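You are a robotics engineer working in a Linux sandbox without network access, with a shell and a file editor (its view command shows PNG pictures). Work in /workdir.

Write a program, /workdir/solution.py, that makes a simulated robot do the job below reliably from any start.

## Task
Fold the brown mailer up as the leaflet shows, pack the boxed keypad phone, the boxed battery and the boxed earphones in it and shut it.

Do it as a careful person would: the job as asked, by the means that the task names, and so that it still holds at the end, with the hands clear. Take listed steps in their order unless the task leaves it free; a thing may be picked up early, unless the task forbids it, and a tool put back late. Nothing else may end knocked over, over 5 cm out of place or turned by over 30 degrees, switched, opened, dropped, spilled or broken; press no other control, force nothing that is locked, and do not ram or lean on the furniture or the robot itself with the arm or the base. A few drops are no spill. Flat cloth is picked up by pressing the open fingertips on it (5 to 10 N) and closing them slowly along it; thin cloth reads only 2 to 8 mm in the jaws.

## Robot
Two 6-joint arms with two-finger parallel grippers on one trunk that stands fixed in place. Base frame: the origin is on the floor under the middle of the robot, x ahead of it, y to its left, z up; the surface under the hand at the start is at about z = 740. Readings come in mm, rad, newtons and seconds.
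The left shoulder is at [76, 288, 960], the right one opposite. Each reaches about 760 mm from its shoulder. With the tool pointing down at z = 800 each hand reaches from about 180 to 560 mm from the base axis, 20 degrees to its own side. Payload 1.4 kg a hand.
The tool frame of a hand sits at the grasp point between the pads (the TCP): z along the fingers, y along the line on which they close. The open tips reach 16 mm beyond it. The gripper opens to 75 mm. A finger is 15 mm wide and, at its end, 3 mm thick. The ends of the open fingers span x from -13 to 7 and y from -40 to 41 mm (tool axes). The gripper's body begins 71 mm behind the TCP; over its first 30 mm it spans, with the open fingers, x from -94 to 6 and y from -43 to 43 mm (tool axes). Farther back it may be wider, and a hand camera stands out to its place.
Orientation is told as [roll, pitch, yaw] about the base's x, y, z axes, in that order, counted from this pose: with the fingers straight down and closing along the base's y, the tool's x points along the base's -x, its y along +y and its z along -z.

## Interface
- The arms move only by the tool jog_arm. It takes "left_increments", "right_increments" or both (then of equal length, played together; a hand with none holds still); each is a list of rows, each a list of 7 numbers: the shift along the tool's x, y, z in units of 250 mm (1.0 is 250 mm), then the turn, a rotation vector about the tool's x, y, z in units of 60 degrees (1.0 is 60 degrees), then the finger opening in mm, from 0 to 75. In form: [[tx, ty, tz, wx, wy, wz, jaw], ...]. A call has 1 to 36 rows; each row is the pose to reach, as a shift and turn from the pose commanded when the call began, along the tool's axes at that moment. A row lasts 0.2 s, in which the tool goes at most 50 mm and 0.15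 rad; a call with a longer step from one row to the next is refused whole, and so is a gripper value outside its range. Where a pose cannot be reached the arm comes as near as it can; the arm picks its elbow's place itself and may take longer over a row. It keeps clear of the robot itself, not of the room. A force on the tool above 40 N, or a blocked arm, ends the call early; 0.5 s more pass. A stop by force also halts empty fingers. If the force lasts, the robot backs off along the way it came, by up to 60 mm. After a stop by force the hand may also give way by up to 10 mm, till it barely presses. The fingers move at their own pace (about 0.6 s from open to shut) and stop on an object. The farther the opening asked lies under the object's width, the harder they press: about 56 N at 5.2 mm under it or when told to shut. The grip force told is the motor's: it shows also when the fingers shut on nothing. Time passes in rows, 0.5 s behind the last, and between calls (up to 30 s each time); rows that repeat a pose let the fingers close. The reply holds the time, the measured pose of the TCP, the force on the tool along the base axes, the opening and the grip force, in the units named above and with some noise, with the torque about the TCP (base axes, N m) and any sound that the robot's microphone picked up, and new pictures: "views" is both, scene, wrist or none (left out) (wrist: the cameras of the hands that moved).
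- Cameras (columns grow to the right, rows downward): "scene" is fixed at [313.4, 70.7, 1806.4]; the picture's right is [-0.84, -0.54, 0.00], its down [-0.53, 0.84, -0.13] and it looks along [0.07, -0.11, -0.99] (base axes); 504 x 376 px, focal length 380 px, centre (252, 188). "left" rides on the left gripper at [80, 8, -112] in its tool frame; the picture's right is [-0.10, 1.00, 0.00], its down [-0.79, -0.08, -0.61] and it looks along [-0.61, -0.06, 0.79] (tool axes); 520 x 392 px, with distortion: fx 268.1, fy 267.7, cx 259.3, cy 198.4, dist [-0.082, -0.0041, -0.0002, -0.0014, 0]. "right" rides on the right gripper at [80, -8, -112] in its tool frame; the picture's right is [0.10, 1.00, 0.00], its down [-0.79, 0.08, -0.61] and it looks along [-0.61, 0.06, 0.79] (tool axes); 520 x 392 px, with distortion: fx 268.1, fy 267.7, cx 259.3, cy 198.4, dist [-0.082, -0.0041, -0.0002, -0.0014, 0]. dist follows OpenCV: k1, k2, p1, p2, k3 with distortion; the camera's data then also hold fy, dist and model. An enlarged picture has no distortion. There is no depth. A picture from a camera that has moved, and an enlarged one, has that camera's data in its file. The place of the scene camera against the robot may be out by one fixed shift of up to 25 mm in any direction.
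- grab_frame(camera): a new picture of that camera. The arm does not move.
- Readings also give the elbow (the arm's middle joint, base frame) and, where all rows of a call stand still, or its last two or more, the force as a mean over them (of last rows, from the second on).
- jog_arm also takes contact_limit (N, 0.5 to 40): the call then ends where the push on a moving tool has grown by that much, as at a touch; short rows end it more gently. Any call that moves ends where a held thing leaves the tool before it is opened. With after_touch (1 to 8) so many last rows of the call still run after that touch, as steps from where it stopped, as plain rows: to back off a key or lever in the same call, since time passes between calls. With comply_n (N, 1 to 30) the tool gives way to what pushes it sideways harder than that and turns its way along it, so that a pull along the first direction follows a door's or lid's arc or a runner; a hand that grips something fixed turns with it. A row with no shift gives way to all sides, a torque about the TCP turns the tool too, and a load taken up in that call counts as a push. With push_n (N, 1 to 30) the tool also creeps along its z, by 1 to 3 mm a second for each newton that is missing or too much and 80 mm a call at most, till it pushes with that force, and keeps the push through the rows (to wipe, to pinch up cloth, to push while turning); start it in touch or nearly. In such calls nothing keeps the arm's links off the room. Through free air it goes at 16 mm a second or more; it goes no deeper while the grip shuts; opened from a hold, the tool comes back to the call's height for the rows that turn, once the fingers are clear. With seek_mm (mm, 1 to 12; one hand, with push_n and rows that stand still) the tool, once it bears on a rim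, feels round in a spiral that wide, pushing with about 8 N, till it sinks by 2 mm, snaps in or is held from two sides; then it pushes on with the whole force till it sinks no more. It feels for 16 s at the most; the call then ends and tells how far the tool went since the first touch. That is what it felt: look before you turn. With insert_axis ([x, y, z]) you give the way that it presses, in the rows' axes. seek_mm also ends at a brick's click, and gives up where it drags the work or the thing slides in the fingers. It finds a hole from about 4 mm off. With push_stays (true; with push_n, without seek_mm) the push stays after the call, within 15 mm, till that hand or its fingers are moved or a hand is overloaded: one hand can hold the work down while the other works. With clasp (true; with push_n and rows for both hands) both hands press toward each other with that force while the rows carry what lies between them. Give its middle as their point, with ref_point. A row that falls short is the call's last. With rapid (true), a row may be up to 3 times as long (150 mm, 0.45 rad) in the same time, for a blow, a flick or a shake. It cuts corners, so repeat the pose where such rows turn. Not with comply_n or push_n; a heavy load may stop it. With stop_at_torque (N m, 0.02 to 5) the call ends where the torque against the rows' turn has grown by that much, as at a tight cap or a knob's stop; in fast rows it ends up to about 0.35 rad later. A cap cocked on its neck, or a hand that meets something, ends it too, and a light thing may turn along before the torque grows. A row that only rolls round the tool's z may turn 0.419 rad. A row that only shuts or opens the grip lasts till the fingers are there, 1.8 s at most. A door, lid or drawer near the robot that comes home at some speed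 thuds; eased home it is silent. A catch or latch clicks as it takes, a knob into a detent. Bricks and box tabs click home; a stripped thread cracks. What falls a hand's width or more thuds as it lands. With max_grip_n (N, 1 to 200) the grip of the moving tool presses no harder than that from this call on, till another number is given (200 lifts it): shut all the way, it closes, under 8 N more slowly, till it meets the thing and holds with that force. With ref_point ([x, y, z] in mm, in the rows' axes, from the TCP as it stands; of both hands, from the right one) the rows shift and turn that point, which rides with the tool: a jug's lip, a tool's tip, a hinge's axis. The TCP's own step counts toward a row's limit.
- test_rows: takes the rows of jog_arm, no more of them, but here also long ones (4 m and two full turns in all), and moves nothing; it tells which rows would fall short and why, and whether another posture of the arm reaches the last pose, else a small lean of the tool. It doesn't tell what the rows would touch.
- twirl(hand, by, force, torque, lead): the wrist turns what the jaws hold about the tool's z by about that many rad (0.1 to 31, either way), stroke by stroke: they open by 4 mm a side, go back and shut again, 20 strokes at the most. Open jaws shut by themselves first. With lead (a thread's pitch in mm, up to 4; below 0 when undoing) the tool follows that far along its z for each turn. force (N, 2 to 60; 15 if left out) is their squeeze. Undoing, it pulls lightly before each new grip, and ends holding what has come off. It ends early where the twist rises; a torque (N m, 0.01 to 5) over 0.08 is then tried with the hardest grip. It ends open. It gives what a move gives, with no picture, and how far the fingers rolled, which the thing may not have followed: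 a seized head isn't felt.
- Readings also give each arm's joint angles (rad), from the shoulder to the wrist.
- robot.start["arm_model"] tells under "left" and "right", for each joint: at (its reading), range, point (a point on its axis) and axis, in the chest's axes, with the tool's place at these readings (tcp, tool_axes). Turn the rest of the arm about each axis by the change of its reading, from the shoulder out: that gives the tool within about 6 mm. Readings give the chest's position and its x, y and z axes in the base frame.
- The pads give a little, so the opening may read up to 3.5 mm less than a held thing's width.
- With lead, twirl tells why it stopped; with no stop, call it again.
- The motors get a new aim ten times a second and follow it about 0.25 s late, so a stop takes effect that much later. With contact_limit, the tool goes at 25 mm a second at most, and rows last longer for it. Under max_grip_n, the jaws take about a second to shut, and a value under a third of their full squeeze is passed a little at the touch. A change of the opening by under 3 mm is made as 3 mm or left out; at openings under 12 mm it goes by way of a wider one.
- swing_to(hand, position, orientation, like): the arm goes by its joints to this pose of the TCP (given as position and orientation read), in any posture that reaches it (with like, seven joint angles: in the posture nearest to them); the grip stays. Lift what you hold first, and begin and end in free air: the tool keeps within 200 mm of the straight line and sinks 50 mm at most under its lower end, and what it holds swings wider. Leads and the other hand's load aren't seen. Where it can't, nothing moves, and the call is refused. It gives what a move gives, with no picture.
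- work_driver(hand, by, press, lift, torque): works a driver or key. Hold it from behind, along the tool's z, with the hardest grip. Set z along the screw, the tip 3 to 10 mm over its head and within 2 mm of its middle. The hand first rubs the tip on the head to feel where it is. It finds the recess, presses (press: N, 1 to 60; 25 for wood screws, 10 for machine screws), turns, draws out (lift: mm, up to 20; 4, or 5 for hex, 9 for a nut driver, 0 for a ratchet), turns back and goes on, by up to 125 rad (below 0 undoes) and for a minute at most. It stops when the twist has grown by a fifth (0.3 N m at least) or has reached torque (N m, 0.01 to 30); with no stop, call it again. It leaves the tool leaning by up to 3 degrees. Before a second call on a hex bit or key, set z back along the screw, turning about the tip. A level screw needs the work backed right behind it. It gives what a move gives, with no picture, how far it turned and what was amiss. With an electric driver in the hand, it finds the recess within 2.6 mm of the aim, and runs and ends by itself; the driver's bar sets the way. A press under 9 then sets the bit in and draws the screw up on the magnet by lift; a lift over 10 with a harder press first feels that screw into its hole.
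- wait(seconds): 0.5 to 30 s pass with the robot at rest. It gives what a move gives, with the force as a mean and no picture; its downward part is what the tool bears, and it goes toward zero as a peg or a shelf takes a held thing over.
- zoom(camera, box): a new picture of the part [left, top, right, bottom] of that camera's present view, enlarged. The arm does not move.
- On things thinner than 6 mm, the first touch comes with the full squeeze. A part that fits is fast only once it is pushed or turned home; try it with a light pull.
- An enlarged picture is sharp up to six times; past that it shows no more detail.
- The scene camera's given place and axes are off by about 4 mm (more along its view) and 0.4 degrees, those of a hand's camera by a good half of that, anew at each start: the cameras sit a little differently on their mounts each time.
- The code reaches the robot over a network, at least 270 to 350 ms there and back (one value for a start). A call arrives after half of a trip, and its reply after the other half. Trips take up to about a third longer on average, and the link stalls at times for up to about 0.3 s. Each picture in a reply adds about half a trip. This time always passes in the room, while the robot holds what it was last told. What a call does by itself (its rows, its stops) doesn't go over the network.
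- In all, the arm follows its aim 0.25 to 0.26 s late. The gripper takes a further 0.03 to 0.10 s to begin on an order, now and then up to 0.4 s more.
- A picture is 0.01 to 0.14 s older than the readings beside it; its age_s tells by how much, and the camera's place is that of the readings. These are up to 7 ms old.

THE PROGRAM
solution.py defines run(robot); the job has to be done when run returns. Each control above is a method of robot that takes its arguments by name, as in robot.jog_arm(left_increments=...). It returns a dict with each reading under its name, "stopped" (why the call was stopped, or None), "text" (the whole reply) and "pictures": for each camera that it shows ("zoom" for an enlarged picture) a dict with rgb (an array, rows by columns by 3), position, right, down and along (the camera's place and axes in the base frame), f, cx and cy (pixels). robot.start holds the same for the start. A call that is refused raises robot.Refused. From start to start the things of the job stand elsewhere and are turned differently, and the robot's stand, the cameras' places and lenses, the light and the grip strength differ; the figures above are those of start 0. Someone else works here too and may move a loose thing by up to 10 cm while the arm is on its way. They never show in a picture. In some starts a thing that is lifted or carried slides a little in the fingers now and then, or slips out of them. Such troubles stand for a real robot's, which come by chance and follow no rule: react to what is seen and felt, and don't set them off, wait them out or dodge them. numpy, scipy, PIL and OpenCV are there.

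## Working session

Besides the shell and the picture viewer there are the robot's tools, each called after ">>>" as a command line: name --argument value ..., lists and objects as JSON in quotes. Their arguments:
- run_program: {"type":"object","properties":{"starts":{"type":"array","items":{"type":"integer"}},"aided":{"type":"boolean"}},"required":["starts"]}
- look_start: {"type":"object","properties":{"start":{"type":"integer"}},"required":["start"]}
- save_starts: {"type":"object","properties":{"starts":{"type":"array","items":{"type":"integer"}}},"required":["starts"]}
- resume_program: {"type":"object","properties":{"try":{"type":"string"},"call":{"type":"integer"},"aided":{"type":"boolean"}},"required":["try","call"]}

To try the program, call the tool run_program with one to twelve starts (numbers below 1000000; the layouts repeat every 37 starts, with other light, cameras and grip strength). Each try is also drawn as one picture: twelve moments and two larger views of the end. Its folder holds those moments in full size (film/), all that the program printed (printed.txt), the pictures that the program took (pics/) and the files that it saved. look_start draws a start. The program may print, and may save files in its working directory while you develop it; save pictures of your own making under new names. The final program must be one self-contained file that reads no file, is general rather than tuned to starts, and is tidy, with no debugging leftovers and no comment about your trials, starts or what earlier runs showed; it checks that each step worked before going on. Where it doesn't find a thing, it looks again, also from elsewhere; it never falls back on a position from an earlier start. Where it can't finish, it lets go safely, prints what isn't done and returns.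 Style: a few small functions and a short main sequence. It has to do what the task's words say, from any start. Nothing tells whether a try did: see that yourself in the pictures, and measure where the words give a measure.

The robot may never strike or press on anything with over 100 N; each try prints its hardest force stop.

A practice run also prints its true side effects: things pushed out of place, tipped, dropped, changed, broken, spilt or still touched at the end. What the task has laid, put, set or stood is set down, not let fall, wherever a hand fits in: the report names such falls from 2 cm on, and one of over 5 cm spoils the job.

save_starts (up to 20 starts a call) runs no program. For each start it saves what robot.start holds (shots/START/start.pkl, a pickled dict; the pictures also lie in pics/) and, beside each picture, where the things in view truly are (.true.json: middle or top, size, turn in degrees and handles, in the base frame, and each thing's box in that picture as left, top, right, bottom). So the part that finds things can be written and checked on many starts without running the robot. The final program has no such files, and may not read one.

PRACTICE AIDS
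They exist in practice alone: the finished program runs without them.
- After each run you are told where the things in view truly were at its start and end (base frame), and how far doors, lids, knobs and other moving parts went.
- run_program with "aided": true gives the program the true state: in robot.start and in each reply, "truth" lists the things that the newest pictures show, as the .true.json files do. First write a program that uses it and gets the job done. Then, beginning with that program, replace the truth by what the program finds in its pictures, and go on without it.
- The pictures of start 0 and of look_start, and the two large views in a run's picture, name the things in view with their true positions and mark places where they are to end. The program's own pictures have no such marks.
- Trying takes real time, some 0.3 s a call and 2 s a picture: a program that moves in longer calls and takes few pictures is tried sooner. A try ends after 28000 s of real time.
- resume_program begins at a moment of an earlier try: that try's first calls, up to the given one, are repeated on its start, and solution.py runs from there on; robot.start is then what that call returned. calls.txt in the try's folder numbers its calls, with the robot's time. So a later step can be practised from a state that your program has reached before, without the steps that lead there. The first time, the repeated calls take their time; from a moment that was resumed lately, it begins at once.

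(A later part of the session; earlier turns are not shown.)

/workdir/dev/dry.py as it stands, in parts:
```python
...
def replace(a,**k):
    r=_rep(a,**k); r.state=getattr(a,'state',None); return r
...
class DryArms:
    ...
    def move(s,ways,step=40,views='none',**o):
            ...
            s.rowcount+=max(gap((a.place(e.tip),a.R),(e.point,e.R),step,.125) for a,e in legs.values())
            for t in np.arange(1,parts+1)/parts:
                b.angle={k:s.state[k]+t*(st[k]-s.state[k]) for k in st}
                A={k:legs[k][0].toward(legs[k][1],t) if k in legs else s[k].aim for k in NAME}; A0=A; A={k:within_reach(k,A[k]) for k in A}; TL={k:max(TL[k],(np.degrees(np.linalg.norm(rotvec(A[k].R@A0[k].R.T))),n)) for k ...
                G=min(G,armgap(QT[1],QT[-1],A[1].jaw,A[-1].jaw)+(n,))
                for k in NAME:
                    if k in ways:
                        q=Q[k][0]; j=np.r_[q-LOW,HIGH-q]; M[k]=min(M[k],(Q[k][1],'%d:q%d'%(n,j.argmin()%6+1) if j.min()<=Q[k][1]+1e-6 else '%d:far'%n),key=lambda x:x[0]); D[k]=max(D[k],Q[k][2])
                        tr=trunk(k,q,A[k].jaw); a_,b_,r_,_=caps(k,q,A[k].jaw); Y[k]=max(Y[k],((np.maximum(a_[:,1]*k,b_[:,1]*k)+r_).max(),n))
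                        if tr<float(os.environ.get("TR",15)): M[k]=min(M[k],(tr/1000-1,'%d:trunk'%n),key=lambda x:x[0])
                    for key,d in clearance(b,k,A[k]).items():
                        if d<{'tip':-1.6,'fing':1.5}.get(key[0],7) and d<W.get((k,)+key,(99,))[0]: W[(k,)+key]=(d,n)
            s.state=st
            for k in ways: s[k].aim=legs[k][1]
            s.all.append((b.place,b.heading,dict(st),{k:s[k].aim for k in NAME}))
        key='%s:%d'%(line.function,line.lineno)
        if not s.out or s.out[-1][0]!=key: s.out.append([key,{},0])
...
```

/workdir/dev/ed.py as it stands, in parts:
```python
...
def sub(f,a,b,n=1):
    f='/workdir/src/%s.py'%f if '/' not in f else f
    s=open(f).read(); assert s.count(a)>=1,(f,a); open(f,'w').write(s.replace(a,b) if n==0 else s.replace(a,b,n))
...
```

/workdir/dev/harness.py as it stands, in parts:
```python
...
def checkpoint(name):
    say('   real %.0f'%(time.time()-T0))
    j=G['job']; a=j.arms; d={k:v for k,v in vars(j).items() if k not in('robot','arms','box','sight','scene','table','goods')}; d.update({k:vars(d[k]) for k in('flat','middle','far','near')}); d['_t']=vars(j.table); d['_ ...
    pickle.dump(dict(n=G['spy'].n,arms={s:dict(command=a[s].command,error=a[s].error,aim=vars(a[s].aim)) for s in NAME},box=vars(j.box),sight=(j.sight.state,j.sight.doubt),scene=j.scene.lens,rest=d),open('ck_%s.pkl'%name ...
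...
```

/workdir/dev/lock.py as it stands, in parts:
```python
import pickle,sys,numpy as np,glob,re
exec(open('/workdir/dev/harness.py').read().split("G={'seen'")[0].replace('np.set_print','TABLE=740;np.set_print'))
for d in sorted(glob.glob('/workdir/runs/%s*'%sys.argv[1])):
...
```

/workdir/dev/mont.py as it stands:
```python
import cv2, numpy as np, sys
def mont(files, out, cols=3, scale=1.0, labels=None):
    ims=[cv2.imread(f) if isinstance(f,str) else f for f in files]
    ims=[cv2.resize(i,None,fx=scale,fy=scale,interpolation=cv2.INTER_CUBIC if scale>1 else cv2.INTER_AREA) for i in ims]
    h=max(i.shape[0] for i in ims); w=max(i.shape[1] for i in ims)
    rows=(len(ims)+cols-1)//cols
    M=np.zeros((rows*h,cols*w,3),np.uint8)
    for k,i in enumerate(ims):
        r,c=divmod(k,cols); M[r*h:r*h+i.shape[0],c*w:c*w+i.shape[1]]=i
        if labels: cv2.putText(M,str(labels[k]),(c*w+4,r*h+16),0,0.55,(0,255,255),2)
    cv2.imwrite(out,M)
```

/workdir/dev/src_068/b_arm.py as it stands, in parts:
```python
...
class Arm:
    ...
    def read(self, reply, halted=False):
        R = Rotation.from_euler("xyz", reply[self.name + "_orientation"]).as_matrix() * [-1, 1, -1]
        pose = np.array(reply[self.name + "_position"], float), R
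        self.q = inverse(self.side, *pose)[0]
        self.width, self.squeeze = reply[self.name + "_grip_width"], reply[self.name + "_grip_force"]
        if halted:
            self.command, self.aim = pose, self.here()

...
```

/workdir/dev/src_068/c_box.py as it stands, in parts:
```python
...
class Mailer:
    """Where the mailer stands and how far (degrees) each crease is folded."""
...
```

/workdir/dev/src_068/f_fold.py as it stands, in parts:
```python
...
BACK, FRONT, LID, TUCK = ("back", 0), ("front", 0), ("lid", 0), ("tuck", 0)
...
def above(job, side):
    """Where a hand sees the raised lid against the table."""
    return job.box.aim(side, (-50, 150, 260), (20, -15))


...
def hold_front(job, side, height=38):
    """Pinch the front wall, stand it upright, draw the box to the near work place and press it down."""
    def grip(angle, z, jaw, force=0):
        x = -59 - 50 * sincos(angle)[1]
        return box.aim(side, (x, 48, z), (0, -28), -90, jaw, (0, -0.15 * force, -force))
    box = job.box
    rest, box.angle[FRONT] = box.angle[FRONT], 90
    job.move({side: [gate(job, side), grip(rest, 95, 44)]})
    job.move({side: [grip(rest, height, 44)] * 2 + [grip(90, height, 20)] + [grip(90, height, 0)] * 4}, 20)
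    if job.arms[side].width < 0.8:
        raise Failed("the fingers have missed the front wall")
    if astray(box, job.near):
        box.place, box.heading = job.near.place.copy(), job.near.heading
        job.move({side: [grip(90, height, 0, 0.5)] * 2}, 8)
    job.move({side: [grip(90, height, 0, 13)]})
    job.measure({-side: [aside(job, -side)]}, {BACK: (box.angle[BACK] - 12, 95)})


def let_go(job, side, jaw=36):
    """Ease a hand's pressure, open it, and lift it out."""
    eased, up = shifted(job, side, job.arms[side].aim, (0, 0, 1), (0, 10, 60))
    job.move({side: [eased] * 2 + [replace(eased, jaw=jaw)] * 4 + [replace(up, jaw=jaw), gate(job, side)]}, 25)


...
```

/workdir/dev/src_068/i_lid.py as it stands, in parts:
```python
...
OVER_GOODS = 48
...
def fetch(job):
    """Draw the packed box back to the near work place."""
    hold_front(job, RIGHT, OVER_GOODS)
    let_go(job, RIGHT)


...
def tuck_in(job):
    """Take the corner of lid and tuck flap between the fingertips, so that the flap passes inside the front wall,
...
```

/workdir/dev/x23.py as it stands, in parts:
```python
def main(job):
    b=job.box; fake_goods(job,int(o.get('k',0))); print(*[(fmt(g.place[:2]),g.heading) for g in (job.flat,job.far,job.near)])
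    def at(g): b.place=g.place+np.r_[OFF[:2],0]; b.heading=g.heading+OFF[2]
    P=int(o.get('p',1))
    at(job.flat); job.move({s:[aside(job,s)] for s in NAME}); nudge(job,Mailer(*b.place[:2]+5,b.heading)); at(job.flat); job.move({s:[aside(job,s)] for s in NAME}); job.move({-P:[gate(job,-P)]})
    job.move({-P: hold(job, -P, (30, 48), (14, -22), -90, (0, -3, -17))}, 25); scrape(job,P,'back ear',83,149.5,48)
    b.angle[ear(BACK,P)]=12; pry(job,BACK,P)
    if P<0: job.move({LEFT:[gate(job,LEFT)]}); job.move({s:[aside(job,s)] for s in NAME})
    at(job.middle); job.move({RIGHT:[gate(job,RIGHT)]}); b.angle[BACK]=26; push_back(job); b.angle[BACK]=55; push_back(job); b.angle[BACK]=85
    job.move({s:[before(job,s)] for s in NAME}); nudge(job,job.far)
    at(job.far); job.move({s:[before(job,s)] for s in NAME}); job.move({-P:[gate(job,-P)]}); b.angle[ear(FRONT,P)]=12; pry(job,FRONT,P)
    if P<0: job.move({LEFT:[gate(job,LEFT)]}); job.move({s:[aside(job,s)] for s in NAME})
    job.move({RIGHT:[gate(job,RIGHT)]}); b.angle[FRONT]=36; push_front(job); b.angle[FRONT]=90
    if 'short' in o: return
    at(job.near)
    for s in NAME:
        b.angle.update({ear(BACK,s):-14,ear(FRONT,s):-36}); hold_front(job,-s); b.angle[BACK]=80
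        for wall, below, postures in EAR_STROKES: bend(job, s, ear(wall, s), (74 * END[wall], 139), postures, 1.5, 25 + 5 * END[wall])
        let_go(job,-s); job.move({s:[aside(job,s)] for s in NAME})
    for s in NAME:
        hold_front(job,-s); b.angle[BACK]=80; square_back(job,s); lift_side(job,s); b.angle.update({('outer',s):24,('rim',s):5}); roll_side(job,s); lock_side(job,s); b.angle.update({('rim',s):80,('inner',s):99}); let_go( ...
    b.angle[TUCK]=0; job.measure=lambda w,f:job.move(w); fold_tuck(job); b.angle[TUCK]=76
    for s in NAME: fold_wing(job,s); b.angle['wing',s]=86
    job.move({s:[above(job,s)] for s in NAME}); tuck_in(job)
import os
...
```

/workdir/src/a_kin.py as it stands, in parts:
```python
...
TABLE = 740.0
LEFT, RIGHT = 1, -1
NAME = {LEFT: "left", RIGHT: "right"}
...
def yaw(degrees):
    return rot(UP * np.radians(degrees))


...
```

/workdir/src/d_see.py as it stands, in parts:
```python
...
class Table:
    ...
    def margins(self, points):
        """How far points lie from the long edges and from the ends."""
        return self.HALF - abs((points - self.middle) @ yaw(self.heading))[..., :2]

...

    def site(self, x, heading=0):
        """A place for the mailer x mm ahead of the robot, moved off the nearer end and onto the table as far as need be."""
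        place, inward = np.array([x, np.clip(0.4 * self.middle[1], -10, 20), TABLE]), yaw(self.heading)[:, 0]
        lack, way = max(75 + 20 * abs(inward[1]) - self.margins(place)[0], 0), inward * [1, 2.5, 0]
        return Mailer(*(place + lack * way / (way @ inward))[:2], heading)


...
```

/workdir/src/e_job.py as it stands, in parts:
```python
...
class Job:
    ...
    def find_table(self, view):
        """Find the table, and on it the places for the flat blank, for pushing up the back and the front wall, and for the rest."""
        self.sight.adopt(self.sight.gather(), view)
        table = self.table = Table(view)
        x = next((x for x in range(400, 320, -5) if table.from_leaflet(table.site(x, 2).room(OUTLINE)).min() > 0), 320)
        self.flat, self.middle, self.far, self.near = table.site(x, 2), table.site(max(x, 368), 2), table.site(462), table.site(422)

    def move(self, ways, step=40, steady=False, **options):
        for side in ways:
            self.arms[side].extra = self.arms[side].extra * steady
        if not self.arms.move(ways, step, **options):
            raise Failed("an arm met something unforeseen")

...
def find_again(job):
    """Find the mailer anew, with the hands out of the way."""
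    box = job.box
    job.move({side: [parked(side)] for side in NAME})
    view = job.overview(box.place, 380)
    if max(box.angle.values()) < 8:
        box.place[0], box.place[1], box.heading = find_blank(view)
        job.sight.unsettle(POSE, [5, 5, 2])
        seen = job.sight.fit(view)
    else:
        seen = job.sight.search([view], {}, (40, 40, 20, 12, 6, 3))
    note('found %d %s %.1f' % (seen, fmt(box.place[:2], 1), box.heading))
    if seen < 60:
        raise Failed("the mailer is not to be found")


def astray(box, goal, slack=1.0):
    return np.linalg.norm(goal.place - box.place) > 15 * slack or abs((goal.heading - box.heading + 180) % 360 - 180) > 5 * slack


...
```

```bash
cd /workdir; cat dev/clear.py; cat dev/runner.py; cat /tmp/tb.py; cat dev/ed.py; cat dev/sec.sh; ls runs | tail -15; ls shots
```

```text
# offline clearance model; exec'd after the src files
from scipy.ndimage import distance_transform_edt as _edt
_F={}
for _k,_o in OUTLINES.items():
    _m=np.zeros((1200,1400),'u1'); cv2.fillPoly(_m,[np.round((_o+[300,300])*2*16).astype('i4')],1,8,4); _F[_k]=(_edt(1-_m)/2).astype('f4')
def _cloud():
    C={}
    P=[]
    for z in np.r_[16:-20:-2.,-20:-58:-3.]:
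        xb=np.interp(z,[-58,-47,-35,-20,0,16],[-94,-92,-55,-37,-17,-4.5]); th=np.interp(z,[-58,-55,-20,0,16],[24,24,10,5,2.5])
        for x in np.linspace(xb,7,max(4,int((7-xb)/4))): P+=[(x,0,z),(x,th,z)]
        for y in np.linspace(0,th,max(2,int(th/3))): P+=[(xb,y,z),(7,y,z)]
    P=np.array(P); C['tip']=P[P[:,2]>=8]; C['fing']=P[P[:,2]<8]
    g=np.mgrid[-94:7.1:20j,-45:45:19j,-85:-60:6j].reshape(3,-1).T
    C['body']=g[(abs(g[:,0]+43.5)>50)|(abs(g[:,1])>44)|(g[:,2]>-61)]
    a=np.linspace(0,2*np.pi,28,endpoint=False)
    C['motor']=np.array([(-44+30*np.cos(t),30*np.sin(t),z) for t in a for z in np.arange(-200,-85,6.)])
    C['cam']=np.r_[[(x,y,-121+z) for x in np.arange(-14,70,4.) for y in(-7,7) for z in(-6,6)],np.mgrid[66:96:7j,-18:18:7j,-136:-106:7j].reshape(3,-1).T]
    return C
CLOUD=_cloud()
def links(side,q):
    P=np.array([[60,300,919],[80,300,960],[80,300,1224],[20,300,1469],[-19.5,300,1543],[20,264.7,1543.]])*[1,side,1]
    A=np.array([[0,0,-side],[0,1,0],[0,1,0],[0,1,0],[-side,0,0],[0,1,0.]]); R=np.eye(3); p=np.zeros(3); out=[]
    for i,r in enumerate(rot(A*q[:,None])):
        p=p+R@(P[i]-r@P[i]); R=R@r; out.append((R,R@P[i]+p))
    t,T=forward(side,q)[:2]; return out+[(T,t)]
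CAPS=[(1,(0,0,0),(0,0,264),36),(2,(0,-20,0),(0,20,0),38),(2,(-58,0,40),(-60,0,230),32),(3,(0,-15,0),(0,15,0),34),(3,(-50,0,20),(-50,0,74),28),(3,(-65,0,74),(-20,0,74),30),
 (5,(0,50,0),(0,-35,0),31),(6,(-80,-32,-72),(-80,32,-72),16),(6,(-44,-32,-72),(-44,32,-72),16),(6,(-7,-32,-72),(-7,32,-72),16),(6,(-80,0,-95),(-80,0,-85),18),(6,(0,0,-121),(78,0,-121),8),(6,(80,0,-121),(80,0,-120),15),
 (7,(0,1,12),(-3,10,-55),5),(7,(-5,2,10),(-50,12,-42),6),(7,(-85,12,-56),(-3,12,-56),12)]
def caps(s,q,jaw):
    L=links(s,q); A=[];B=[];r=[];idx=[]
    for k,(l,a,b,rad) in enumerate(CAPS):
        for sg in ((1,-1) if l==7 else (s if l<6 else 1,)):
            R,p=L[min(l,6)]; f=lambda v:R@(np.array([v[0],sg*(v[1]+(jaw/2 if l==7 else 0)),v[2]]))+p
            A.append(f(a));B.append(f(b));r.append(rad);idx.append(k)
    return np.array(A),np.array(B),np.array(r),idx
def segdist(A,B,C,D):
    u=(B-A)[:,None];v=(D-C)[None];w=A[:,None]-C[None]
    a=(u*u).sum(-1);b=(u*v).sum(-1);c=(v*v).sum(-1);d=(u*w).sum(-1);e=(v*w).sum(-1)
    s=np.clip((b*e-c*d)/(a*c-b*b+1e-6),0,1);t=np.clip((b*s+e)/c,0,1);s=np.clip((b*t-d)/a,0,1)
    return np.linalg.norm(w+s[...,None]*u-t[...,None]*v,axis=-1)
def armgap(ql,qr,jl,jr):
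    A,B,r,i=caps(1,ql,jl);E,F,s,j=caps(-1,qr,jr);d=segdist(A,B,E,F)-r[:,None]-s[None]
    k=np.unravel_index(d.argmin(),d.shape);return d.min(),i[k[0]],j[k[1]]
def trunk(side,q,jaw):
    A,B,r,i=caps(side,q,jaw); P=A[4:]+(B-A)[4:]*np.linspace(0,1,6)[:,None,None]
    return (np.hypot(np.maximum(P[...,0]-163,0),np.maximum(P[...,2]-875,0))-r[4:]).min()
def q_true(side,a): return inverse(side,a.place((0,0,0)),a.R)
def q_cmd(side,a):
    q,m=q_true(side,a); p,R,P,A=forward(side,q); dq=(np.cross(A,a.point-P)@np.array(a.force,float)+A@np.array(a.torque,float))/STIFFNESS
    q=q+dq; return q,min(m,*(q-LOW),*(HIGH-q)),abs(dq).max()
def short(k): return ''.join(w[0] for w in k[0].split())+{0:k[0][1:3],1:'L',-1:'R'}[k[1]]
_C={}
def clearance(box,side,a,arm=True):
    """{(part,panel):distance}"""
    X=[];lab=[];rad=[];p=a.place((0,0,0))
    for n,P in CLOUD.items():
        if n in('tip','fing'): P=P+[0,a.jaw/2,0]; P=np.r_[P,P*[1,-1,1]]
        X.append(P@a.R.T+p); lab.append(n); rad.append(np.zeros(len(P)))
    if arm:
        A,B,r,i=caps(side,q_true(side,a)[0],0); t=np.linspace(0,1,12)[:,None,None]
        X.append((A[:7]+(B-A)[:7]*t).reshape(-1,3)); lab.append('arm'); rad.append(np.tile(r[:7],12))
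    ends=np.r_[0,np.cumsum([len(x) for x in X])[:-1]]; X=(np.concatenate(X)-box.place)@yaw(box.heading); rad=np.concatenate(rad)
    out={(n,'table'):d for n,d in zip(lab,np.minimum.reduceat(X[:,2]-rad,ends))}
    key=tuple(box.angle.values())
    if _C.get('k')!=key: _C.update(k=key,F={k:box.frame(*k) for k in OUTLINES})
    FR=_C['F']
    for k in OUTLINES:
        R,p=FR[k]; Y=(X-p)@R; I=np.clip(np.round((Y[:,:2]+300)*2).astype(int),0,[1399,1199])
        d2=_F[k][I[:,1],I[:,0]]; d=np.hypot(d2,np.maximum(abs(Y[:,2]-1.5)-1.5,0))-rad
        for n,v,s,e in zip(lab,np.minimum.reduceat(d,ends),ends,np.r_[ends[1:],len(d)]):
            if v<1.5 and n!='arm':
                groups=[np.arange(s,e)]
                if n in('tip','fing'):
                    a1,a2=len(CLOUD['tip']),len(CLOUD['fing']); groups=[np.r_[j*a1:(j+1)*a1,2*a1+j*a2:2*a1+(j+1)*a2] for j in (0,1)]
                    if a.jaw<1: groups=[np.concatenate(groups)]
                for g in groups:
                    w=Y[g,2][d2[g]==0]-1.5
                    if len(w) and d[g[(g>=s)&(g<e)]].min()<1.5: v=min(v,-min(w.max(),-w.min())-1.5)
            out[n,short(k)]=v
    return out
def draw(box,aims,views=((200,25),(270,5),(180,5),(180,89)),size=380,scale=.8,mid=(0,0,70)):
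    ims=[]
    for az,el in views:
        d=-np.array([np.cos(np.radians(az))*np.cos(np.radians(el)),np.sin(np.radians(az))*np.cos(np.radians(el)),np.sin(np.radians(el))]); r=unit(np.cross(d,UP)); V=np.c_[r,np.cross(d,r),d]
        pts=[];col=[]
        for n,(k,o) in enumerate(OUTLINES.items()):
            R,p=box.frame(*k); yy,xx=np.nonzero(_F[k][::2,::2]==0); P=np.c_[xx-300,yy-300,xx*0+1.5]@R.T+p
            pts.append(P); col.append(np.tile(np.array([90,140,190])*(.55+.45*abs(R[:,2]@unit([.3,.5,.8])))+[n%3*14,n%2*14,0],(len(P),1)))
        for side,a in aims.items():
            for n,P in CLOUD.items():
                if n in('tip','fing'): P=P+[0,a.jaw/2,0]; P=np.r_[P,P*[1,-1,1]]
                P=(P@a.R.T+a.place((0,0,0))-box.place)@yaw(box.heading); pts.append(P); col.append(np.tile({'tip':(0,0,255),'fing':(0,150,0) if side>0 else (200,0,0)}.get(n,(90,90,90)),(len(P),1)))
        P=(np.concatenate(pts)-mid)@V; col=np.concatenate(col); o=np.argsort(-P[:,2]); I=np.round(P[o,:2]*scale+size/2).astype(int); ok=((I>=0)&(I<size-1)).all(1)
        im=np.full((size,size,3),255,'u1'); I=I[ok]; c=col[o][ok]
        im[np.c_[I[:,1],I[:,1]+1,I[:,1],I[:,1]+1].ravel(),np.c_[I[:,0],I[:,0],I[:,0]+1,I[:,0]+1].ravel()]=np.repeat(c,4,0); ims.append(im)
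    return ims
def camview(box,side,a,scale=.6):
    p=a.place((0,0,0))+a.R@[80,8*side,-112]; R=a.R@np.array([[-.1*side,1,0],[-.79,-.08*side,-.61],[-.61,-.06*side,.79]]).T
    v=View.__new__(View); v.R,v.p=R,p; v.lens=dict(f=268,cx=259,cy=198,dist=[-.082,0,0,0,0])
    im=np.zeros((392,520,3),'u1'); im[:]=(160,120,80); pts=[];col=[]
    for n,(k,o) in enumerate(OUTLINES.items()):
        Rk,pk=box.frame(*k); yy,xx=np.nonzero(_F[k]==0); P=(np.c_[xx/2-300,yy/2-300,xx*0+1.5]@Rk.T+pk)@yaw(box.heading).T+box.place
        pts.append(P); col.append(np.tile(np.array([70,120,170])*(.55+.45*abs(Rk[:,2]@unit([.3,.5,.8])))+[n%3*14,n%2*14,0],(len(P),1)))
    for n in('tip','fing','body'):
        P=CLOUD[n]
        if n!='body': P=P+[0,a.jaw/2,0]; P=np.r_[P,P*[1,-1,1]]
        P=(P[:,None]+np.random.uniform(-2,2,(1,40,3))).reshape(-1,3)
        pts.append(P@a.R.T+a.place((0,0,0))); col.append(np.full((len(P),3),40))
    P=np.concatenate(pts); col=np.concatenate(col); z=(P-p)@R[:,2]; o=np.argsort(-z); o=o[z[o]>10]; r,c=v.project(P[o]); r=r.round().astype(int); c=c.round().astype(int); ok=(r>=0)&(r<391)&(c>=0)&(c<519)
    r,c=r[ok],c[ok]; im[np.c_[r,r+1,r,r+1].ravel(),np.c_[c,c,c+1,c+1].ravel()]=np.repeat(col[o][ok],4,0)
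    return cv2.resize(im,None,fx=scale,fy=scale,interpolation=cv2.INTER_AREA)

def run(robot):
    job=begin(robot,RESUME)
    try: main(job)
    except SystemExit: print('aborted')
    except Failed as e: print('FAILED',e,G['spy'].n); say('FAILED',e)
    finally: end()
import sys,pickle; sys.path.insert(0,'/workdir/dev')
from dry import *
def seen(run,n,cam,ck='s0'):
    d=pickle.load(open(f'{run}/ck_{ck}.pkl','rb')); r=pickle.load(open(run+'/p%04d.pkl'%n,'rb')); st=d['sight'][0]
    v=View(r['pictures'][cam]); v.R,v.p=v.pose(st[MOUNT['scene']]); return v
if __name__=='__main__':
  ims=[]
  v=seen('/workdir/runs/068_start27',12,'scene'); t=Table(v); print(t.heading,t.middle)
  warm,green,light=(v.sample(x,CELLS) for x in v.tints())
  im=np.nan_to_num(np.stack([v.sample(v.rgb[...,c],CELLS) for c in (2,1,0)],-1)).clip(0,255).astype(np.uint8); m=np.uint8(255*(warm<.15))[...,None].repeat(3,2); m[abs(t.margins(CELLS).min(-1))<5]=(0,0,255)
  g=lambda a,lo,hi:np.uint8(np.clip(np.nan_to_num((a-lo)/(hi-lo)),0,1)*255)[...,None].repeat(3,2)
  ims=[x[::-1,::-1] for x in (im,m,g(warm,-.3,.5),g(light,-2,.5),g(green,-.2,.2))]
  cv2.imwrite('/workdir/dev/a.png',cv2.resize(np.hstack(ims),None,fx=1.6,fy=1.6))
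  for n in (16,17,33,34):
    try: v=seen('/workdir/runs/068_start23',n,'zoom')
    except Exception as e: print(n,e); continue
    T=v.tints(); P=np.array([[143+x,-497+y,756] for x in(-28,0,28) for y in (-17,17)],float); print(n,[v.sample(x,P).round(2) for x in T])
import re
def sub(f,a,b,n=1):
    f='/workdir/src/%s.py'%f if '/' not in f else f
    s=open(f).read(); assert s.count(a)>=1,(f,a); open(f,'w').write(s.replace(a,b) if n==0 else s.replace(a,b,n))
def fn(f,name,new):
    f='/workdir/src/%s.py'%f if '/' not in f else f
    s=open(f).read(); m=re.search(r'^def %s\(.*?(?=^\S|\Z)'%name,s,re.S|re.M); assert m,name
    tail='\n\n\n' if m.end()<len(s) else '\n'
    open(f,'w').write(s[:m.start()]+(new.strip('\n')+tail if new else '')+s[m.end():])
A,B,C,D,J,F,G,H,I,M='a_kin b_arm c_box d_see e_job f_fold g_sides h_goods i_lid j_main'.split()
#!/bin/bash
# dev/sec.sh 064 37 6 [lines]: section 6 of the notes
sed -n "/^## $3 /,/^== checkpoint s$3 /p" /workdir/runs/$1_start$2/notes.txt | cut -c1-${5:-190} | head -${4:-60}
066_start70
066_start93
067_start41
068_start2
068_start23
068_start24
068_start25
068_start27
068_start34
068_start41
068_start43
068_start44
068_start48
068_start49
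068_start93
0
1
10
100
1000
11
12
13
14
15
16
17
18
19
2
20
21
22
23
24
25
26
27
28
29
3
30
31
32
33
34
35
36
37
38
39
4
42
45
46
49
5
54
54321
56
57
6
63
68
7
71
777777
8
9
```

```bash
cd /workdir; python - <<'E'
import cv2,numpy as np
ims=[cv2.resize(cv2.imread(f'shots/{k}/pics/000_scene.png'),None,fx=1.2,fy=1.2) for k in (23,25,27)]
cv2.imwrite('dev/a.png',np.hstack(ims))
E
```

```text
(no output)
```

View /workdir/dev/a.png

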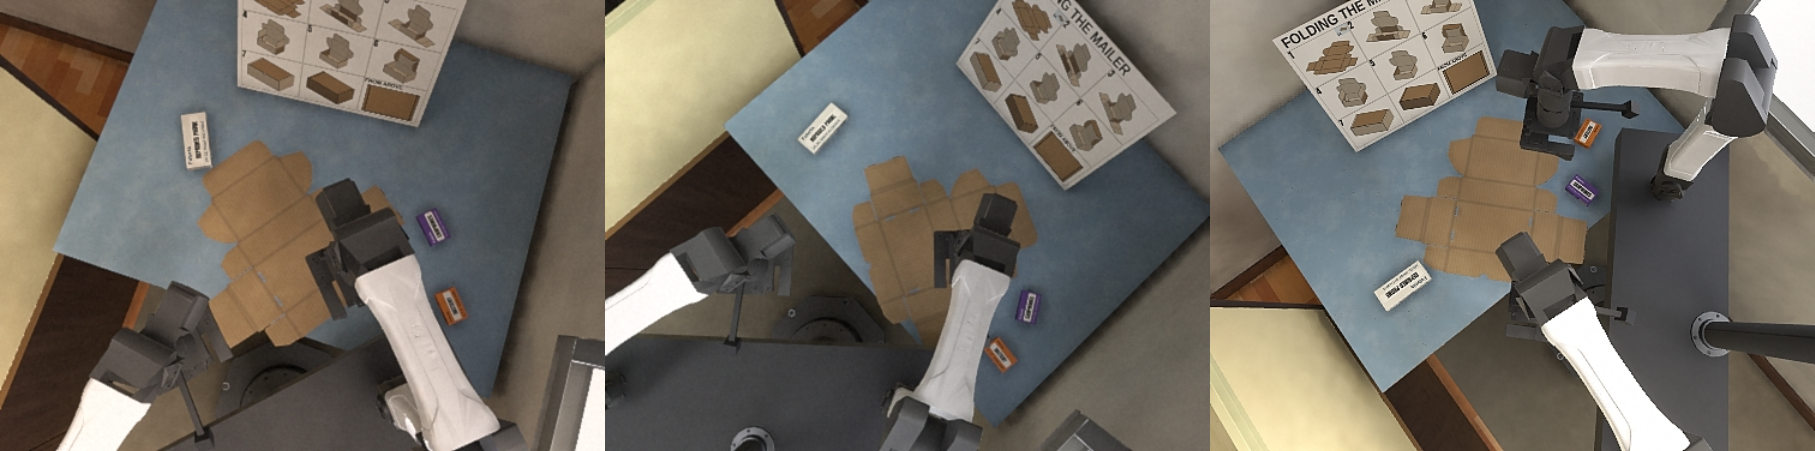

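```bash
cd /workdir/dev; python - <<'E'
s=open('dry.py').read()
s=s.replace("Y[k]=max(Y[k],((np.maximum(a_[:,1]*k,b_[:,1]*k)+r_).max(),n))","Y[k]=max(Y[k],((np.maximum(wall_y(a_,k),wall_y(b_,k))+r_).max(),n))")
s+='''
TAB=[]
def wall_y(P,k): return P[:,1]*k if not TAB else ((P-TAB[0].middle)@yaw(TAB[0].heading))[:,1]*k
'''
open('dry.py','w').write(s)
s=open('x23.py').read()
s=s.replace("    def at(g):","    if 'tab' in o: _d.TAB.append(job.table); print('table',job.table.heading,job.table.middle)\n    def at(g):")
open('x23.py','w').write(s)
E
cd ..; for k in 23 25 27; do (WIDE=470 ./dry x23 k=$k tab=1 > /tmp/o$k.txt 2>&1 &) ; done; sleep 100; nproc; for k in 23 25 27; do head -2 /tmp/o$k.txt; grep -o '^[a-z_]*:[0-9]*\|[lr] wide[0-9]*\|[lr] m-\?0\.[0-9]*\[[^]]*\]\|tilt[0-9]*' /tmp/o$k.txt | tr '\n' ' ' | sed 's/ \([a-z_]*:[0-9]* \)/\n\1/g' | grep 'wide\| m-\| m0.0[0-4]' | cut -c1-120; done; python /tmp/tb.py | head -1
```

```text
2
('(435 -93)', 2) ('(478 -48)', 0) ('(450 -77)', 0)
table -44 [ 540. -396.  740.]
pry:134 l m0.10[0:far+0] l wide476
measure:23 l wide508
push_back:171 l wide585
push_back:172 l wide567
push_back:174 l wide521
push_back:176 l wide578
measure:23 l wide572
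push_back:171 l wide574
push_back:172 l wide559
push_back:174 l wide507 l m0.07[0:far+4] tilt2
push_back:176 l m0.07[1:far+0] l wide556 tilt2
measure:23 l wide545
main:12 l wide513
pry:134 l wide507
measure:23 l wide513
push_front:195 l wide503
measure:23 l wide513
measure:23 l wide499
bend:236 l wide553
bend:237 l wide520
bend:239 l wide489
bend:240 l wide523
bend:236 l wide522
square_back:29 l wide567
square_back:30 l wide558
square_back:31 l wide515
square_back:32 l wide555
lift_side:16 l wide543
roll_side:55 l wide475
roll_side:56 l wide471
bend:236 l wide572
bend:237 l wide539
bend:239 l wide504
('(455 -148)', 2) ('(500 -104)', 0) ('(471 -133)', 0)
table -45 [ 596. -412.  740.]
push_back:171 l m0.20[1:far+0] l wide519
push_back:172 l m0.07[1:far+0] l wide502 tilt2
push_back:176 l wide510
measure:23 l wide504
push_back:171 l wide506 r m0.12[3:q6+0]
push_back:172 l wide492
push_back:176 l m0.08[2:far+0] l wide489 tilt14 r m0.12[0:q6+0]
measure:23 l wide478
bend:236 l wide488
square_back:29 l wide501
square_back:30 l m0.15[0:far+0] l wide492
square_back:31 square_back:32 l wide488
lift_side:16 l wide477
bend:236 l wide506
bend:237 l wide473
('(442 -114)', 2) ('(486 -70)', 0) ('(457 -98)', 0)
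table -45 [ 548. -412.  740.]
measure:23 l wide494
push_back:171 l wide571
push_back:172 l wide554
push_back:174 l wide509
push_back:176 l wide564
measure:23 l wide557
push_back:171 l wide559
push_back:172 l wide545
push_back:174 l wide494 l m0.09[0:far+4] tilt6
push_back:176 l m0.09[2:far+0] l wide543 tilt6
measure:23 l wide532
drag:147 main:12 l wide498
pry:134 l wide492
measure:23 l wide498
push_front:195 l wide488
measure:23 l wide498
measure:23 l wide484
bend:236 l wide540
bend:237 l wide507
bend:239 l wide476
bend:240 l wide508
bend:236 l wide507
square_back:29 l wide554
square_back:30 l wide545
square_back:31 l wide503
square_back:32 l wide541
lift_side:16 l wide530
bend:236 l wide559
bend:237 l wide525
bend:239 l wide491
-45 [ 532. -404.  740.]
```

```bash
cd /workdir/dev; cat > x33.py <<'E'
exec(open('/workdir/dev/x23.py').read().replace('def main','def main23').replace("print(","(lambda *a:0)("))
def main(job):
    global OFF
    _d.clearance=lambda *a:{}
    import re
    for off in eval(o['offs']):
        OFF=off; job.box.angle={k:0. for k in job.box.angle}; arms.out.clear(); arms.all.clear(); job.__dict__.pop('measure',None); _d.TAB.clear()
        main23(job)
        W={};T={};M={}
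        for k,rec,_ in arms.out:
            for key,(v,t) in rec.items():
                if key==(1,'y'): W[k]=max(W.get(k,0),-v)
                if isinstance(key,tuple) and key[1]=='t': T[k+t[0]]=max(T.get(k+t[0],0),-v)
                if isinstance(key,tuple) and key[1]=='m' and v<0.04: M[k+t[0]]=min(M.get(k+t[0],(9,)),(v,t))
                if key=='g' and v<10: M[k+'g']=(v,t)
        print(off,'\n  W',*['%s=%d'%x for x in W.items() if x[1]>495],'\n  T',*['%s=%d'%x for x in T.items() if x[1]>5],'\n  M',*['%s=%s'%(k,v[1]) for k,v in M.items()],flush=True)
    arms.out.clear()
E
cd ..; (time WIDE=470 ./dry x33 k=23 tab=1 "offs=[(0,0,0),(0,0,15),(0,0,25),(-20,-20,15),(-35,-35,10),(-50,-50,0)]" > /tmp/o23.txt) 2>&1 | grep real & WIDE=470 ./dry x33 k=25 tab=1 "offs=[(0,0,0),(0,0,10),(0,0,20),(-20,-20,15),(-20,-20,0)]" > /tmp/o25.txt; wait; cat /tmp/o23.txt /tmp/o25.txt | cut -c1-420
```

```text
real	0m36.920s
(0, 0, 0) 
  W pry:134=507 measure:23=571 push_back:171=585 push_back:172=566 push_back:174=520 push_back:176=578 main23:12=512 push_front:195=502 bend:236=572 bend:237=538 bend:239=503 bend:240=523 square_back:29=567 square_back:30=558 square_back:31=515 square_back:32=555 lift_side:16=543 
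  T scrape:94l=6 scrape:95l=6 scrape:97l=7 scrape:98l=7 bend:236r=12 square_back:29r=6 bend:236l=6 
  M
(0, 0, 15) 
  W push_back:171=528 push_back:172=518 push_back:176=519 measure:23=511 bend:236=572 bend:237=538 bend:239=503 bend:240=523 square_back:29=567 square_back:30=558 square_back:31=515 square_back:32=555 lift_side:16=543 
  T drag:146r=8 push_back:171r=6 push_back:174r=6 push_back:176r=6 push_back:180r=6 main23:11r=10 main23:12r=9 pry:134l=6 pry:136l=6 measure:23r=9 hold_front:68r=8 bend:236r=12 square_back:29r=6 bend:236l=6 
  M pry:137l=l m-0.02[0:q4+0] pry:138l=l m-0.05[0:q4+0] push_front:195l=l m-0.99[0:trunk+0]
(0, 0, 25) 
  W bend:236=572 bend:237=538 bend:239=503 bend:240=523 square_back:29=567 square_back:30=558 square_back:31=515 square_back:32=555 lift_side:16=543 
  T main23:6r=14 drag:146r=17 main23:7r=6 pry:139l=8 measure:23l=9 main23:10r=10 push_back:171r=20 push_back:174r=20 push_back:176r=20 push_back:180r=20 main23:11r=20 main23:12r=20 pry:134l=10 pry:136l=8 push_front:195l=24 push_front:196l=24 push_front:198l=7 measure:23r=20 hold_front:68r=20 bend:236r=12 square_back:29r=6 bend:236l=6 
  M pry:138l=l m-0.06[0:q4+0] pry:134l=l m-0.99[1:trunk+0] pry:136l=l m0.02[3:q4+0] pry:137l=l m-0.08[0:q4+0] pry:139l=l m-0.99[2:trunk+0] measure:23l=l m-0.99[0:trunk+0] push_front:195l=l m-1.01[0:trunk+0] push_front:196l=l m-0.99[0:trunk+0]
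(-20, -20, 15) 
  W push_back:171=498 bend:236=572 bend:237=538 bend:239=503 bend:240=523 square_back:29=567 square_back:30=558 square_back:31=515 square_back:32=555 lift_side:16=543 
  T drag:146r=8 pry:139l=6 push_back:171r=10 push_back:174r=10 push_back:176r=10 push_back:180r=10 main23:11r=10 main23:12r=8 pry:134l=6 pry:136l=6 push_front:196l=10 measure:23r=8 hold_front:68r=8 bend:236r=12 square_back:29r=6 bend:236l=6 
  M pry:134l=l m-0.99[1:trunk+0] pry:136l=l m0.03[3:q4+0] pry:137l=l m-0.06[0:q4+0] pry:138l=l m-0.05[1:q4+0] pry:139l=l m-0.99[2:trunk+0] push_front:195l=l m-1.00[0:trunk+0] push_front:196l=l m-0.99[0:trunk+0]
(-35, -35, 10) 
  W push_back:171=496 bend:236=572 bend:237=538 bend:239=503 bend:240=523 square_back:29=567 square_back:30=558 square_back:31=515 square_back:32=555 lift_side:16=543 
  T push_back:171r=8 push_back:174r=8 push_back:176r=8 push_back:180r=8 main23:11r=6 pry:134l=6 pry:136l=6 bend:236r=12 square_back:29r=6 bend:236l=6 
  M pry:134l=l m-0.99[1:trunk+0] pry:136l=l m-0.99[0:trunk+0] pry:137l=l m-0.03[0:q4+0] pry:138l=l m-0.06[0:q4+0] pry:139l=l m-0.99[2:trunk+0] push_front:195l=l m-1.01[0:trunk+0] push_front:196l=l m-0.99[0:trunk+0]
(-50, -50, 0) 
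  W push_back:171=507 push_back:176=497 bend:236=572 bend:237=538 bend:239=503 bend:240=523 square_back:29=567 square_back:30=558 square_back:31=515 square_back:32=555 lift_side:16=543 
  T bend:236r=12 square_back:29r=6 bend:236l=6 
  M push_back:174r=r m-0.99[0:trunk+3] push_back:176r=r m-0.99[0:trunk+0] pry:137l=l m0.02[0:q4+0] push_front:195l=l m-1.00[0:trunk+0] push_front:196l=l m-1.00[0:trunk+0]
rows 12375 aims 866
(0, 0, 0) 
  W push_back:171=519 push_back:172=502 push_back:176=509 measure:23=503 bend:236=506 square_back:29=501 
  T scrape:94l=15 scrape:95l=15 scrape:97l=18 scrape:98l=18 pry:134l=9 push_back:174l=13 push_back:176l=14 bend:236r=20 bend:237r=13 bend:239r=6 bend:240r=8 square_back:29r=13 square_back:30r=14 square_back:31r=7 square_back:32r=10 lift_side:16r=7 fold_tuck:25r=7 fold_tuck:26r=6 bend:236l=14 bend:237l=13 bend:239l=14 bend:240l=6 fold_tuck:30r=8 tuck_in:62r=10 tuck_in:66l=12 tuck_in:67l=7 tuck_in:71l=6 tuck_in:76r=10 
  M
(0, 0, 10) 
  W bend:236=506 square_back:29=501 
  T main23:6r=8 drag:146r=12 scrape:94l=7 scrape:95l=8 scrape:97l=12 scrape:98l=12 push_back:171r=10 push_back:174r=10 push_back:174l=10 push_back:176l=9 push_back:176r=10 push_back:180r=10 main23:11r=12 main23:12r=12 measure:23r=12 hold_front:68r=10 bend:236r=20 bend:237r=13 bend:239r=6 bend:240r=8 square_back:29r=13 square_back:30r=14 square_back:31r=7 square_back:32r=10 lift_side:16r=7 fold_tuck:25r=7 fold_tuck:26
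  M
(0, 0, 20) 
  W bend:236=506 square_back:29=501 
  T main23:6r=16 drag:146r=20 main23:7r=12 main23:10r=15 push_back:171r=24 push_back:174r=24 push_back:176r=24 push_back:180r=24 main23:11r=21 main23:12r=22 push_front:195l=14 push_front:196l=20 measure:23r=22 hold_front:68r=20 bend:236r=20 bend:237r=13 bend:239r=6 bend:240r=8 square_back:29r=13 square_back:30r=14 square_back:31r=7 square_back:32r=10 lift_side:16r=7 fold_tuck:25r=7 fold_tuck:26r=6 bend:236l=14 bend:2
  M push_front:195l=l m-0.99[0:trunk+0]
(-20, -20, 15) 
  W bend:236=506 square_back:29=501 
  T main23:6r=14 drag:146r=16 main23:7r=10 scrape:97l=6 scrape:98l=6 main23:10r=14 push_back:171r=22 push_back:174r=21 push_back:174l=6 push_back:176l=6 push_back:176r=21 push_back:180r=22 main23:11r=18 main23:12r=15 push_front:195l=8 push_front:196l=14 measure:23r=16 hold_front:68r=15 bend:236r=20 bend:237r=13 bend:239r=6 bend:240r=8 square_back:29r=13 square_back:30r=14 square_back:31r=7 square_back:32r=10 lift_sid
  M push_front:195l=l m-0.99[0:trunk+0]
(-20, -20, 0) 
  W bend:236=506 square_back:29=501 
  T scrape:94l=14 scrape:95l=14 scrape:97l=16 scrape:98l=16 pry:134l=7 push_back:174l=12 push_back:176l=12 bend:236r=20 bend:237r=13 bend:239r=6 bend:240r=8 square_back:29r=13 square_back:30r=14 square_back:31r=7 square_back:32r=10 lift_side:16r=7 fold_tuck:25r=7 fold_tuck:26r=6 bend:236l=14 bend:237l=13 bend:239l=14 bend:240l=6 fold_tuck:30r=8 tuck_in:62r=10 tuck_in:66l=12 tuck_in:67l=7 tuck_in:71l=6 tuck_in:76r=10 
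  M
rows 10289 aims 866
```

```bash
cd /workdir/dev; cat > /tmp/e.py <<'E'
from ed import *
sub(D,'''    def site(self, x, heading=0):
        """A place for the mailer x mm ahead of the robot, moved off the nearer end and onto the table as far as need be."""
        place, inward = np.array([x, np.clip(0.4 * self.middle[1], -10, 20), TABLE]), yaw(self.heading)[:, 0]
        lack, way = max(75 + 20 * abs(inward[1]) - self.margins(place)[0], 0), inward * [1, 2.5, 0]
        return Mailer(*(place + lack * way / (way @ inward))[:2], heading)
''','''    def site(self, x, heading=0, room=440):
        """A place for the mailer x mm ahead of the robot, moved off the nearer end and onto the table as far as need be.
        On a table that stands askew it is also shifted and turned from the end, to leave an arm the room it needs."""
        place, (inward, along, _) = np.array([x, np.clip(0.4 * self.middle[1], -10, 20), TABLE]), yaw(self.heading).T
        lack, way = max(75 + 20 * abs(inward[1]) - self.margins(place)[0], 0), inward * [1, 2.5, 0]
        place += lack * way / (way @ inward)
        cramped = max(room - self.margins(place)[1], 0) * along[0]
        return Mailer(*(place - 0.45 * cramped * along)[:2], heading + 0.24 * cramped)
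''')
sub(J,"table.site(462), table.site(422)","table.site(462, 0, 315), table.site(422, 0, 425)")
E
PYTHONPATH=. python /tmp/e.py; cd ..; for k in 23 25 27; do WIDE=470 ./dry x23 k=$k tab=1 short=1 | head -1;  WIDE=470 ./dry x33 k=$k tab=1 "offs=[(0,0,0)]"; done | cut -c1-700
```

```text
('(416 -112)', np.float64(16.077166124971146)) ('(473 -53)', np.float64(3.6508069915692385)) ('(430 -98)', np.float64(15.271470564997733))
(0, 0, 0) 
  W push_back:171=504 
  T drag:146r=8 push_back:171r=10 push_back:174r=8 push_back:176r=8 push_back:180r=10 main23:11r=10 bend:236r=24 bend:237r=24 bend:239r=16 bend:240r=19 square_back:29r=21 square_back:30r=20 square_back:31r=14 square_back:32r=18 lift_side:16r=16 <lambda>:23r=8 fold_tuck:25r=14 fold_tuck:26r=14 fold_tuck:30r=14 tuck_in:62r=15 tuck_in:63r=8 tuck_in:64r=6 tuck_in:76r=15 
  M bend:236l=l m-0.99[0:trunk+0] bend:236r=r m-0.55[0:q6+0] bend:237r=r m-0.43[0:q6+0]
rows 2057 aims 864
('(449 -154)', np.float64(6.5741001703843205)) ('(500 -104)', np.float64(0.0)) ('(463 -140)', np.float64(5.799944329541314))
(0, 0, 0) 
  W 
  T drag:146r=6 scrape:94l=12 scrape:95l=11 scrape:97l=14 scrape:98l=14 push_back:174l=12 push_back:176l=12 main23:11r=7 bend:236r=24 bend:237r=22 bend:239r=14 bend:240r=16 square_back:29r=20 square_back:30r=18 square_back:31r=13 square_back:32r=18 lift_side:16r=14 fold_tuck:25r=14 fold_tuck:26r=12 bend:236l=8 bend:237l=10 bend:239l=10 fold_tuck:30r=14 <lambda>:23r=6 tuck_in:62r=15 tuck_in:63r=7 tuck_in:64r=6 tuck_in:66l=8 tuck_in:67l=6 tuck_in:76r=15 
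  M bend:236r=r m-0.48[0:q6+0]
rows 2051 aims 864
('(425 -131)', np.float64(14.802671598955747)) ('(483 -73)', np.float64(2.2180395919307467)) ('(439 -117)', np.float64(14.02851575811275))
(0, 0, 0) 
  W push_back:171=497 
  T main23:6r=6 drag:146r=8 push_back:171r=12 push_back:174r=12 push_back:176r=12 push_back:180r=12 main23:11r=10 bend:236r=24 bend:237r=24 bend:239r=18 bend:240r=22 square_back:29r=24 square_back:30r=22 square_back:31r=16 square_back:32r=20 lift_side:16r=18 <lambda>:23r=9 fold_tuck:25r=15 fold_tuck:26r=13 fold_tuck:30r=16 tuck_in:62r=18 tuck_in:63r=8 tuck_in:64r=8 tuck_in:76r=18 
  M bend:236r=r m-0.57[0:q6+0] bend:237r=r m-0.46[0:q6+0]
rows 2056 aims 864
```

```bash
cd /workdir/dev; cat > /tmp/e.py <<'E'
from ed import *
sub(J,'''        self.flat, self.middle, self.far, self.near = table.site(x, 2), table.site(max(x, 368), 2), table.site(462, 0, 315), table.site(422, 0, 425)
''','''        self.flat, self.middle, self.far = table.site(x, 2), table.site(max(x, 368), 2), table.site(462, 0, 315)
        self.near, self.roomy = table.site(422, 0, 0), table.site(422, 0, 425)
''')
sub(F,'''    box = job.box
    rest, box.angle[FRONT] = box.angle[FRONT], 90
''','''    box, goal = job.box, job.roomy if side == RIGHT else job.near
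    rest, box.angle[FRONT] = box.angle[FRONT], 90
''')
sub(F,'''    if astray(box, job.near):
        box.place, box.heading = job.near.place.copy(), job.near.heading
''','''    if astray(box, goal):
        box.place, box.heading = goal.place.copy(), goal.heading
''')
sub(F,"draw the box to the near work place and press it down","draw the box to where the other hand can work on it and press it down")
sub(I,'''    hold_front(job, RIGHT, OVER_GOODS)
    let_go(job, RIGHT)
''','''    hold_front(job, LEFT, OVER_GOODS)
    let_go(job, LEFT)
''')
sub('/workdir/dev/harness.py',"('flat','middle','far','near')","('flat','middle','far','near','roomy')",0)
sub('/workdir/dev/x23.py',"job.move({s:[above(job,s)] for s in NAME}); tuck_in(job)","at(job.near); job.move({s:[above(job,s)] for s in NAME}); tuck_in(job)")
E
PYTHONPATH=. python /tmp/e.py; cd ..; for k in 23 25 27; do  WIDE=470 ./dry x33 k=$k tab=1 "offs=[(0,0,0)]"; done | cut -c1-700;  WIDE=490 ./dry x23 k=23 tab=1 | grep 'trunk\|wide\|gap' | cut -c1-200
```

```text
(0, 0, 0) 
  W push_back:171=504 
  T drag:147r=8 push_back:171r=10 push_back:174r=8 push_back:176r=8 push_back:180r=10 main23:11r=10 bend:236r=12 square_back:29r=6 bend:236l=6 
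  M bend:236l=l m-0.99[0:trunk+0]
rows 2102 aims 876
(0, 0, 0) 
  W 
  T drag:147r=6 scrape:94l=12 scrape:95l=11 scrape:97l=14 scrape:98l=14 push_back:174l=12 push_back:176l=12 main23:11r=7 bend:236r=20 bend:237r=13 bend:239r=6 bend:240r=8 square_back:29r=13 square_back:30r=14 square_back:31r=7 square_back:32r=10 lift_side:16r=7 fold_tuck:25r=7 fold_tuck:26r=6 bend:236l=14 bend:237l=13 bend:239l=14 bend:240l=6 fold_tuck:30r=8 tuck_in:62r=10 tuck_in:66l=12 tuck_in:67l=7 tuck_in:71l=6 tuck_in:76r=10 
  M
rows 2072 aims 876
(0, 0, 0) 
  W push_back:171=497 
  T main23:6r=6 drag:147r=8 push_back:171r=12 push_back:174r=12 push_back:176r=12 push_back:180r=12 main23:11r=10 bend:236r=14 bend:237r=8 square_back:29r=8 square_back:30r=7 square_back:32r=6 bend:236l=8 bend:237l=8 bend:239l=8 tuck_in:62r=6 tuck_in:66l=6 tuck_in:76r=6 
  M
rows 2093 aims 876
push_back:171 l wide504@0 r m0.16[0:q6+0]
push_back:172 l wide494@0 l.body-table=5@0
push_back:176 l wide494@4
push_front:198 gap15[8,15]@7 r.body-fro=2@4 l.tip-fro=-5@7
push_front:199 gap18[8,15]@0
bend:236 l m-0.99[0:trunk+0]
roll_side:63 gap26[9,15]@9 l.fing-rL=-38@10
ease_in:78 gap15[5,7]@11 l.fing-iL=-17@10 l.fing-rL=-13@10
ease_in:81 gap15[5,7]@0 l.fing-rL=-13@0 l.fing-iL=-17@0
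ease_in:82 gap25[5,7]@0 l.fing-iL=-17@0
ease_in:78 gap15[5,7]@11 l.fing-iL=-17@10 l.fing-rL=-13@10
ease_in:81 gap15[5,7]@0 l.fing-rL=-13@0 l.fing-iL=-17@0
ease_in:82 gap25[5,7]@0 l.fing-iL=-17@0
roll_side:63 gap26[15,9]@9 r.fing-rR=-38@10
```

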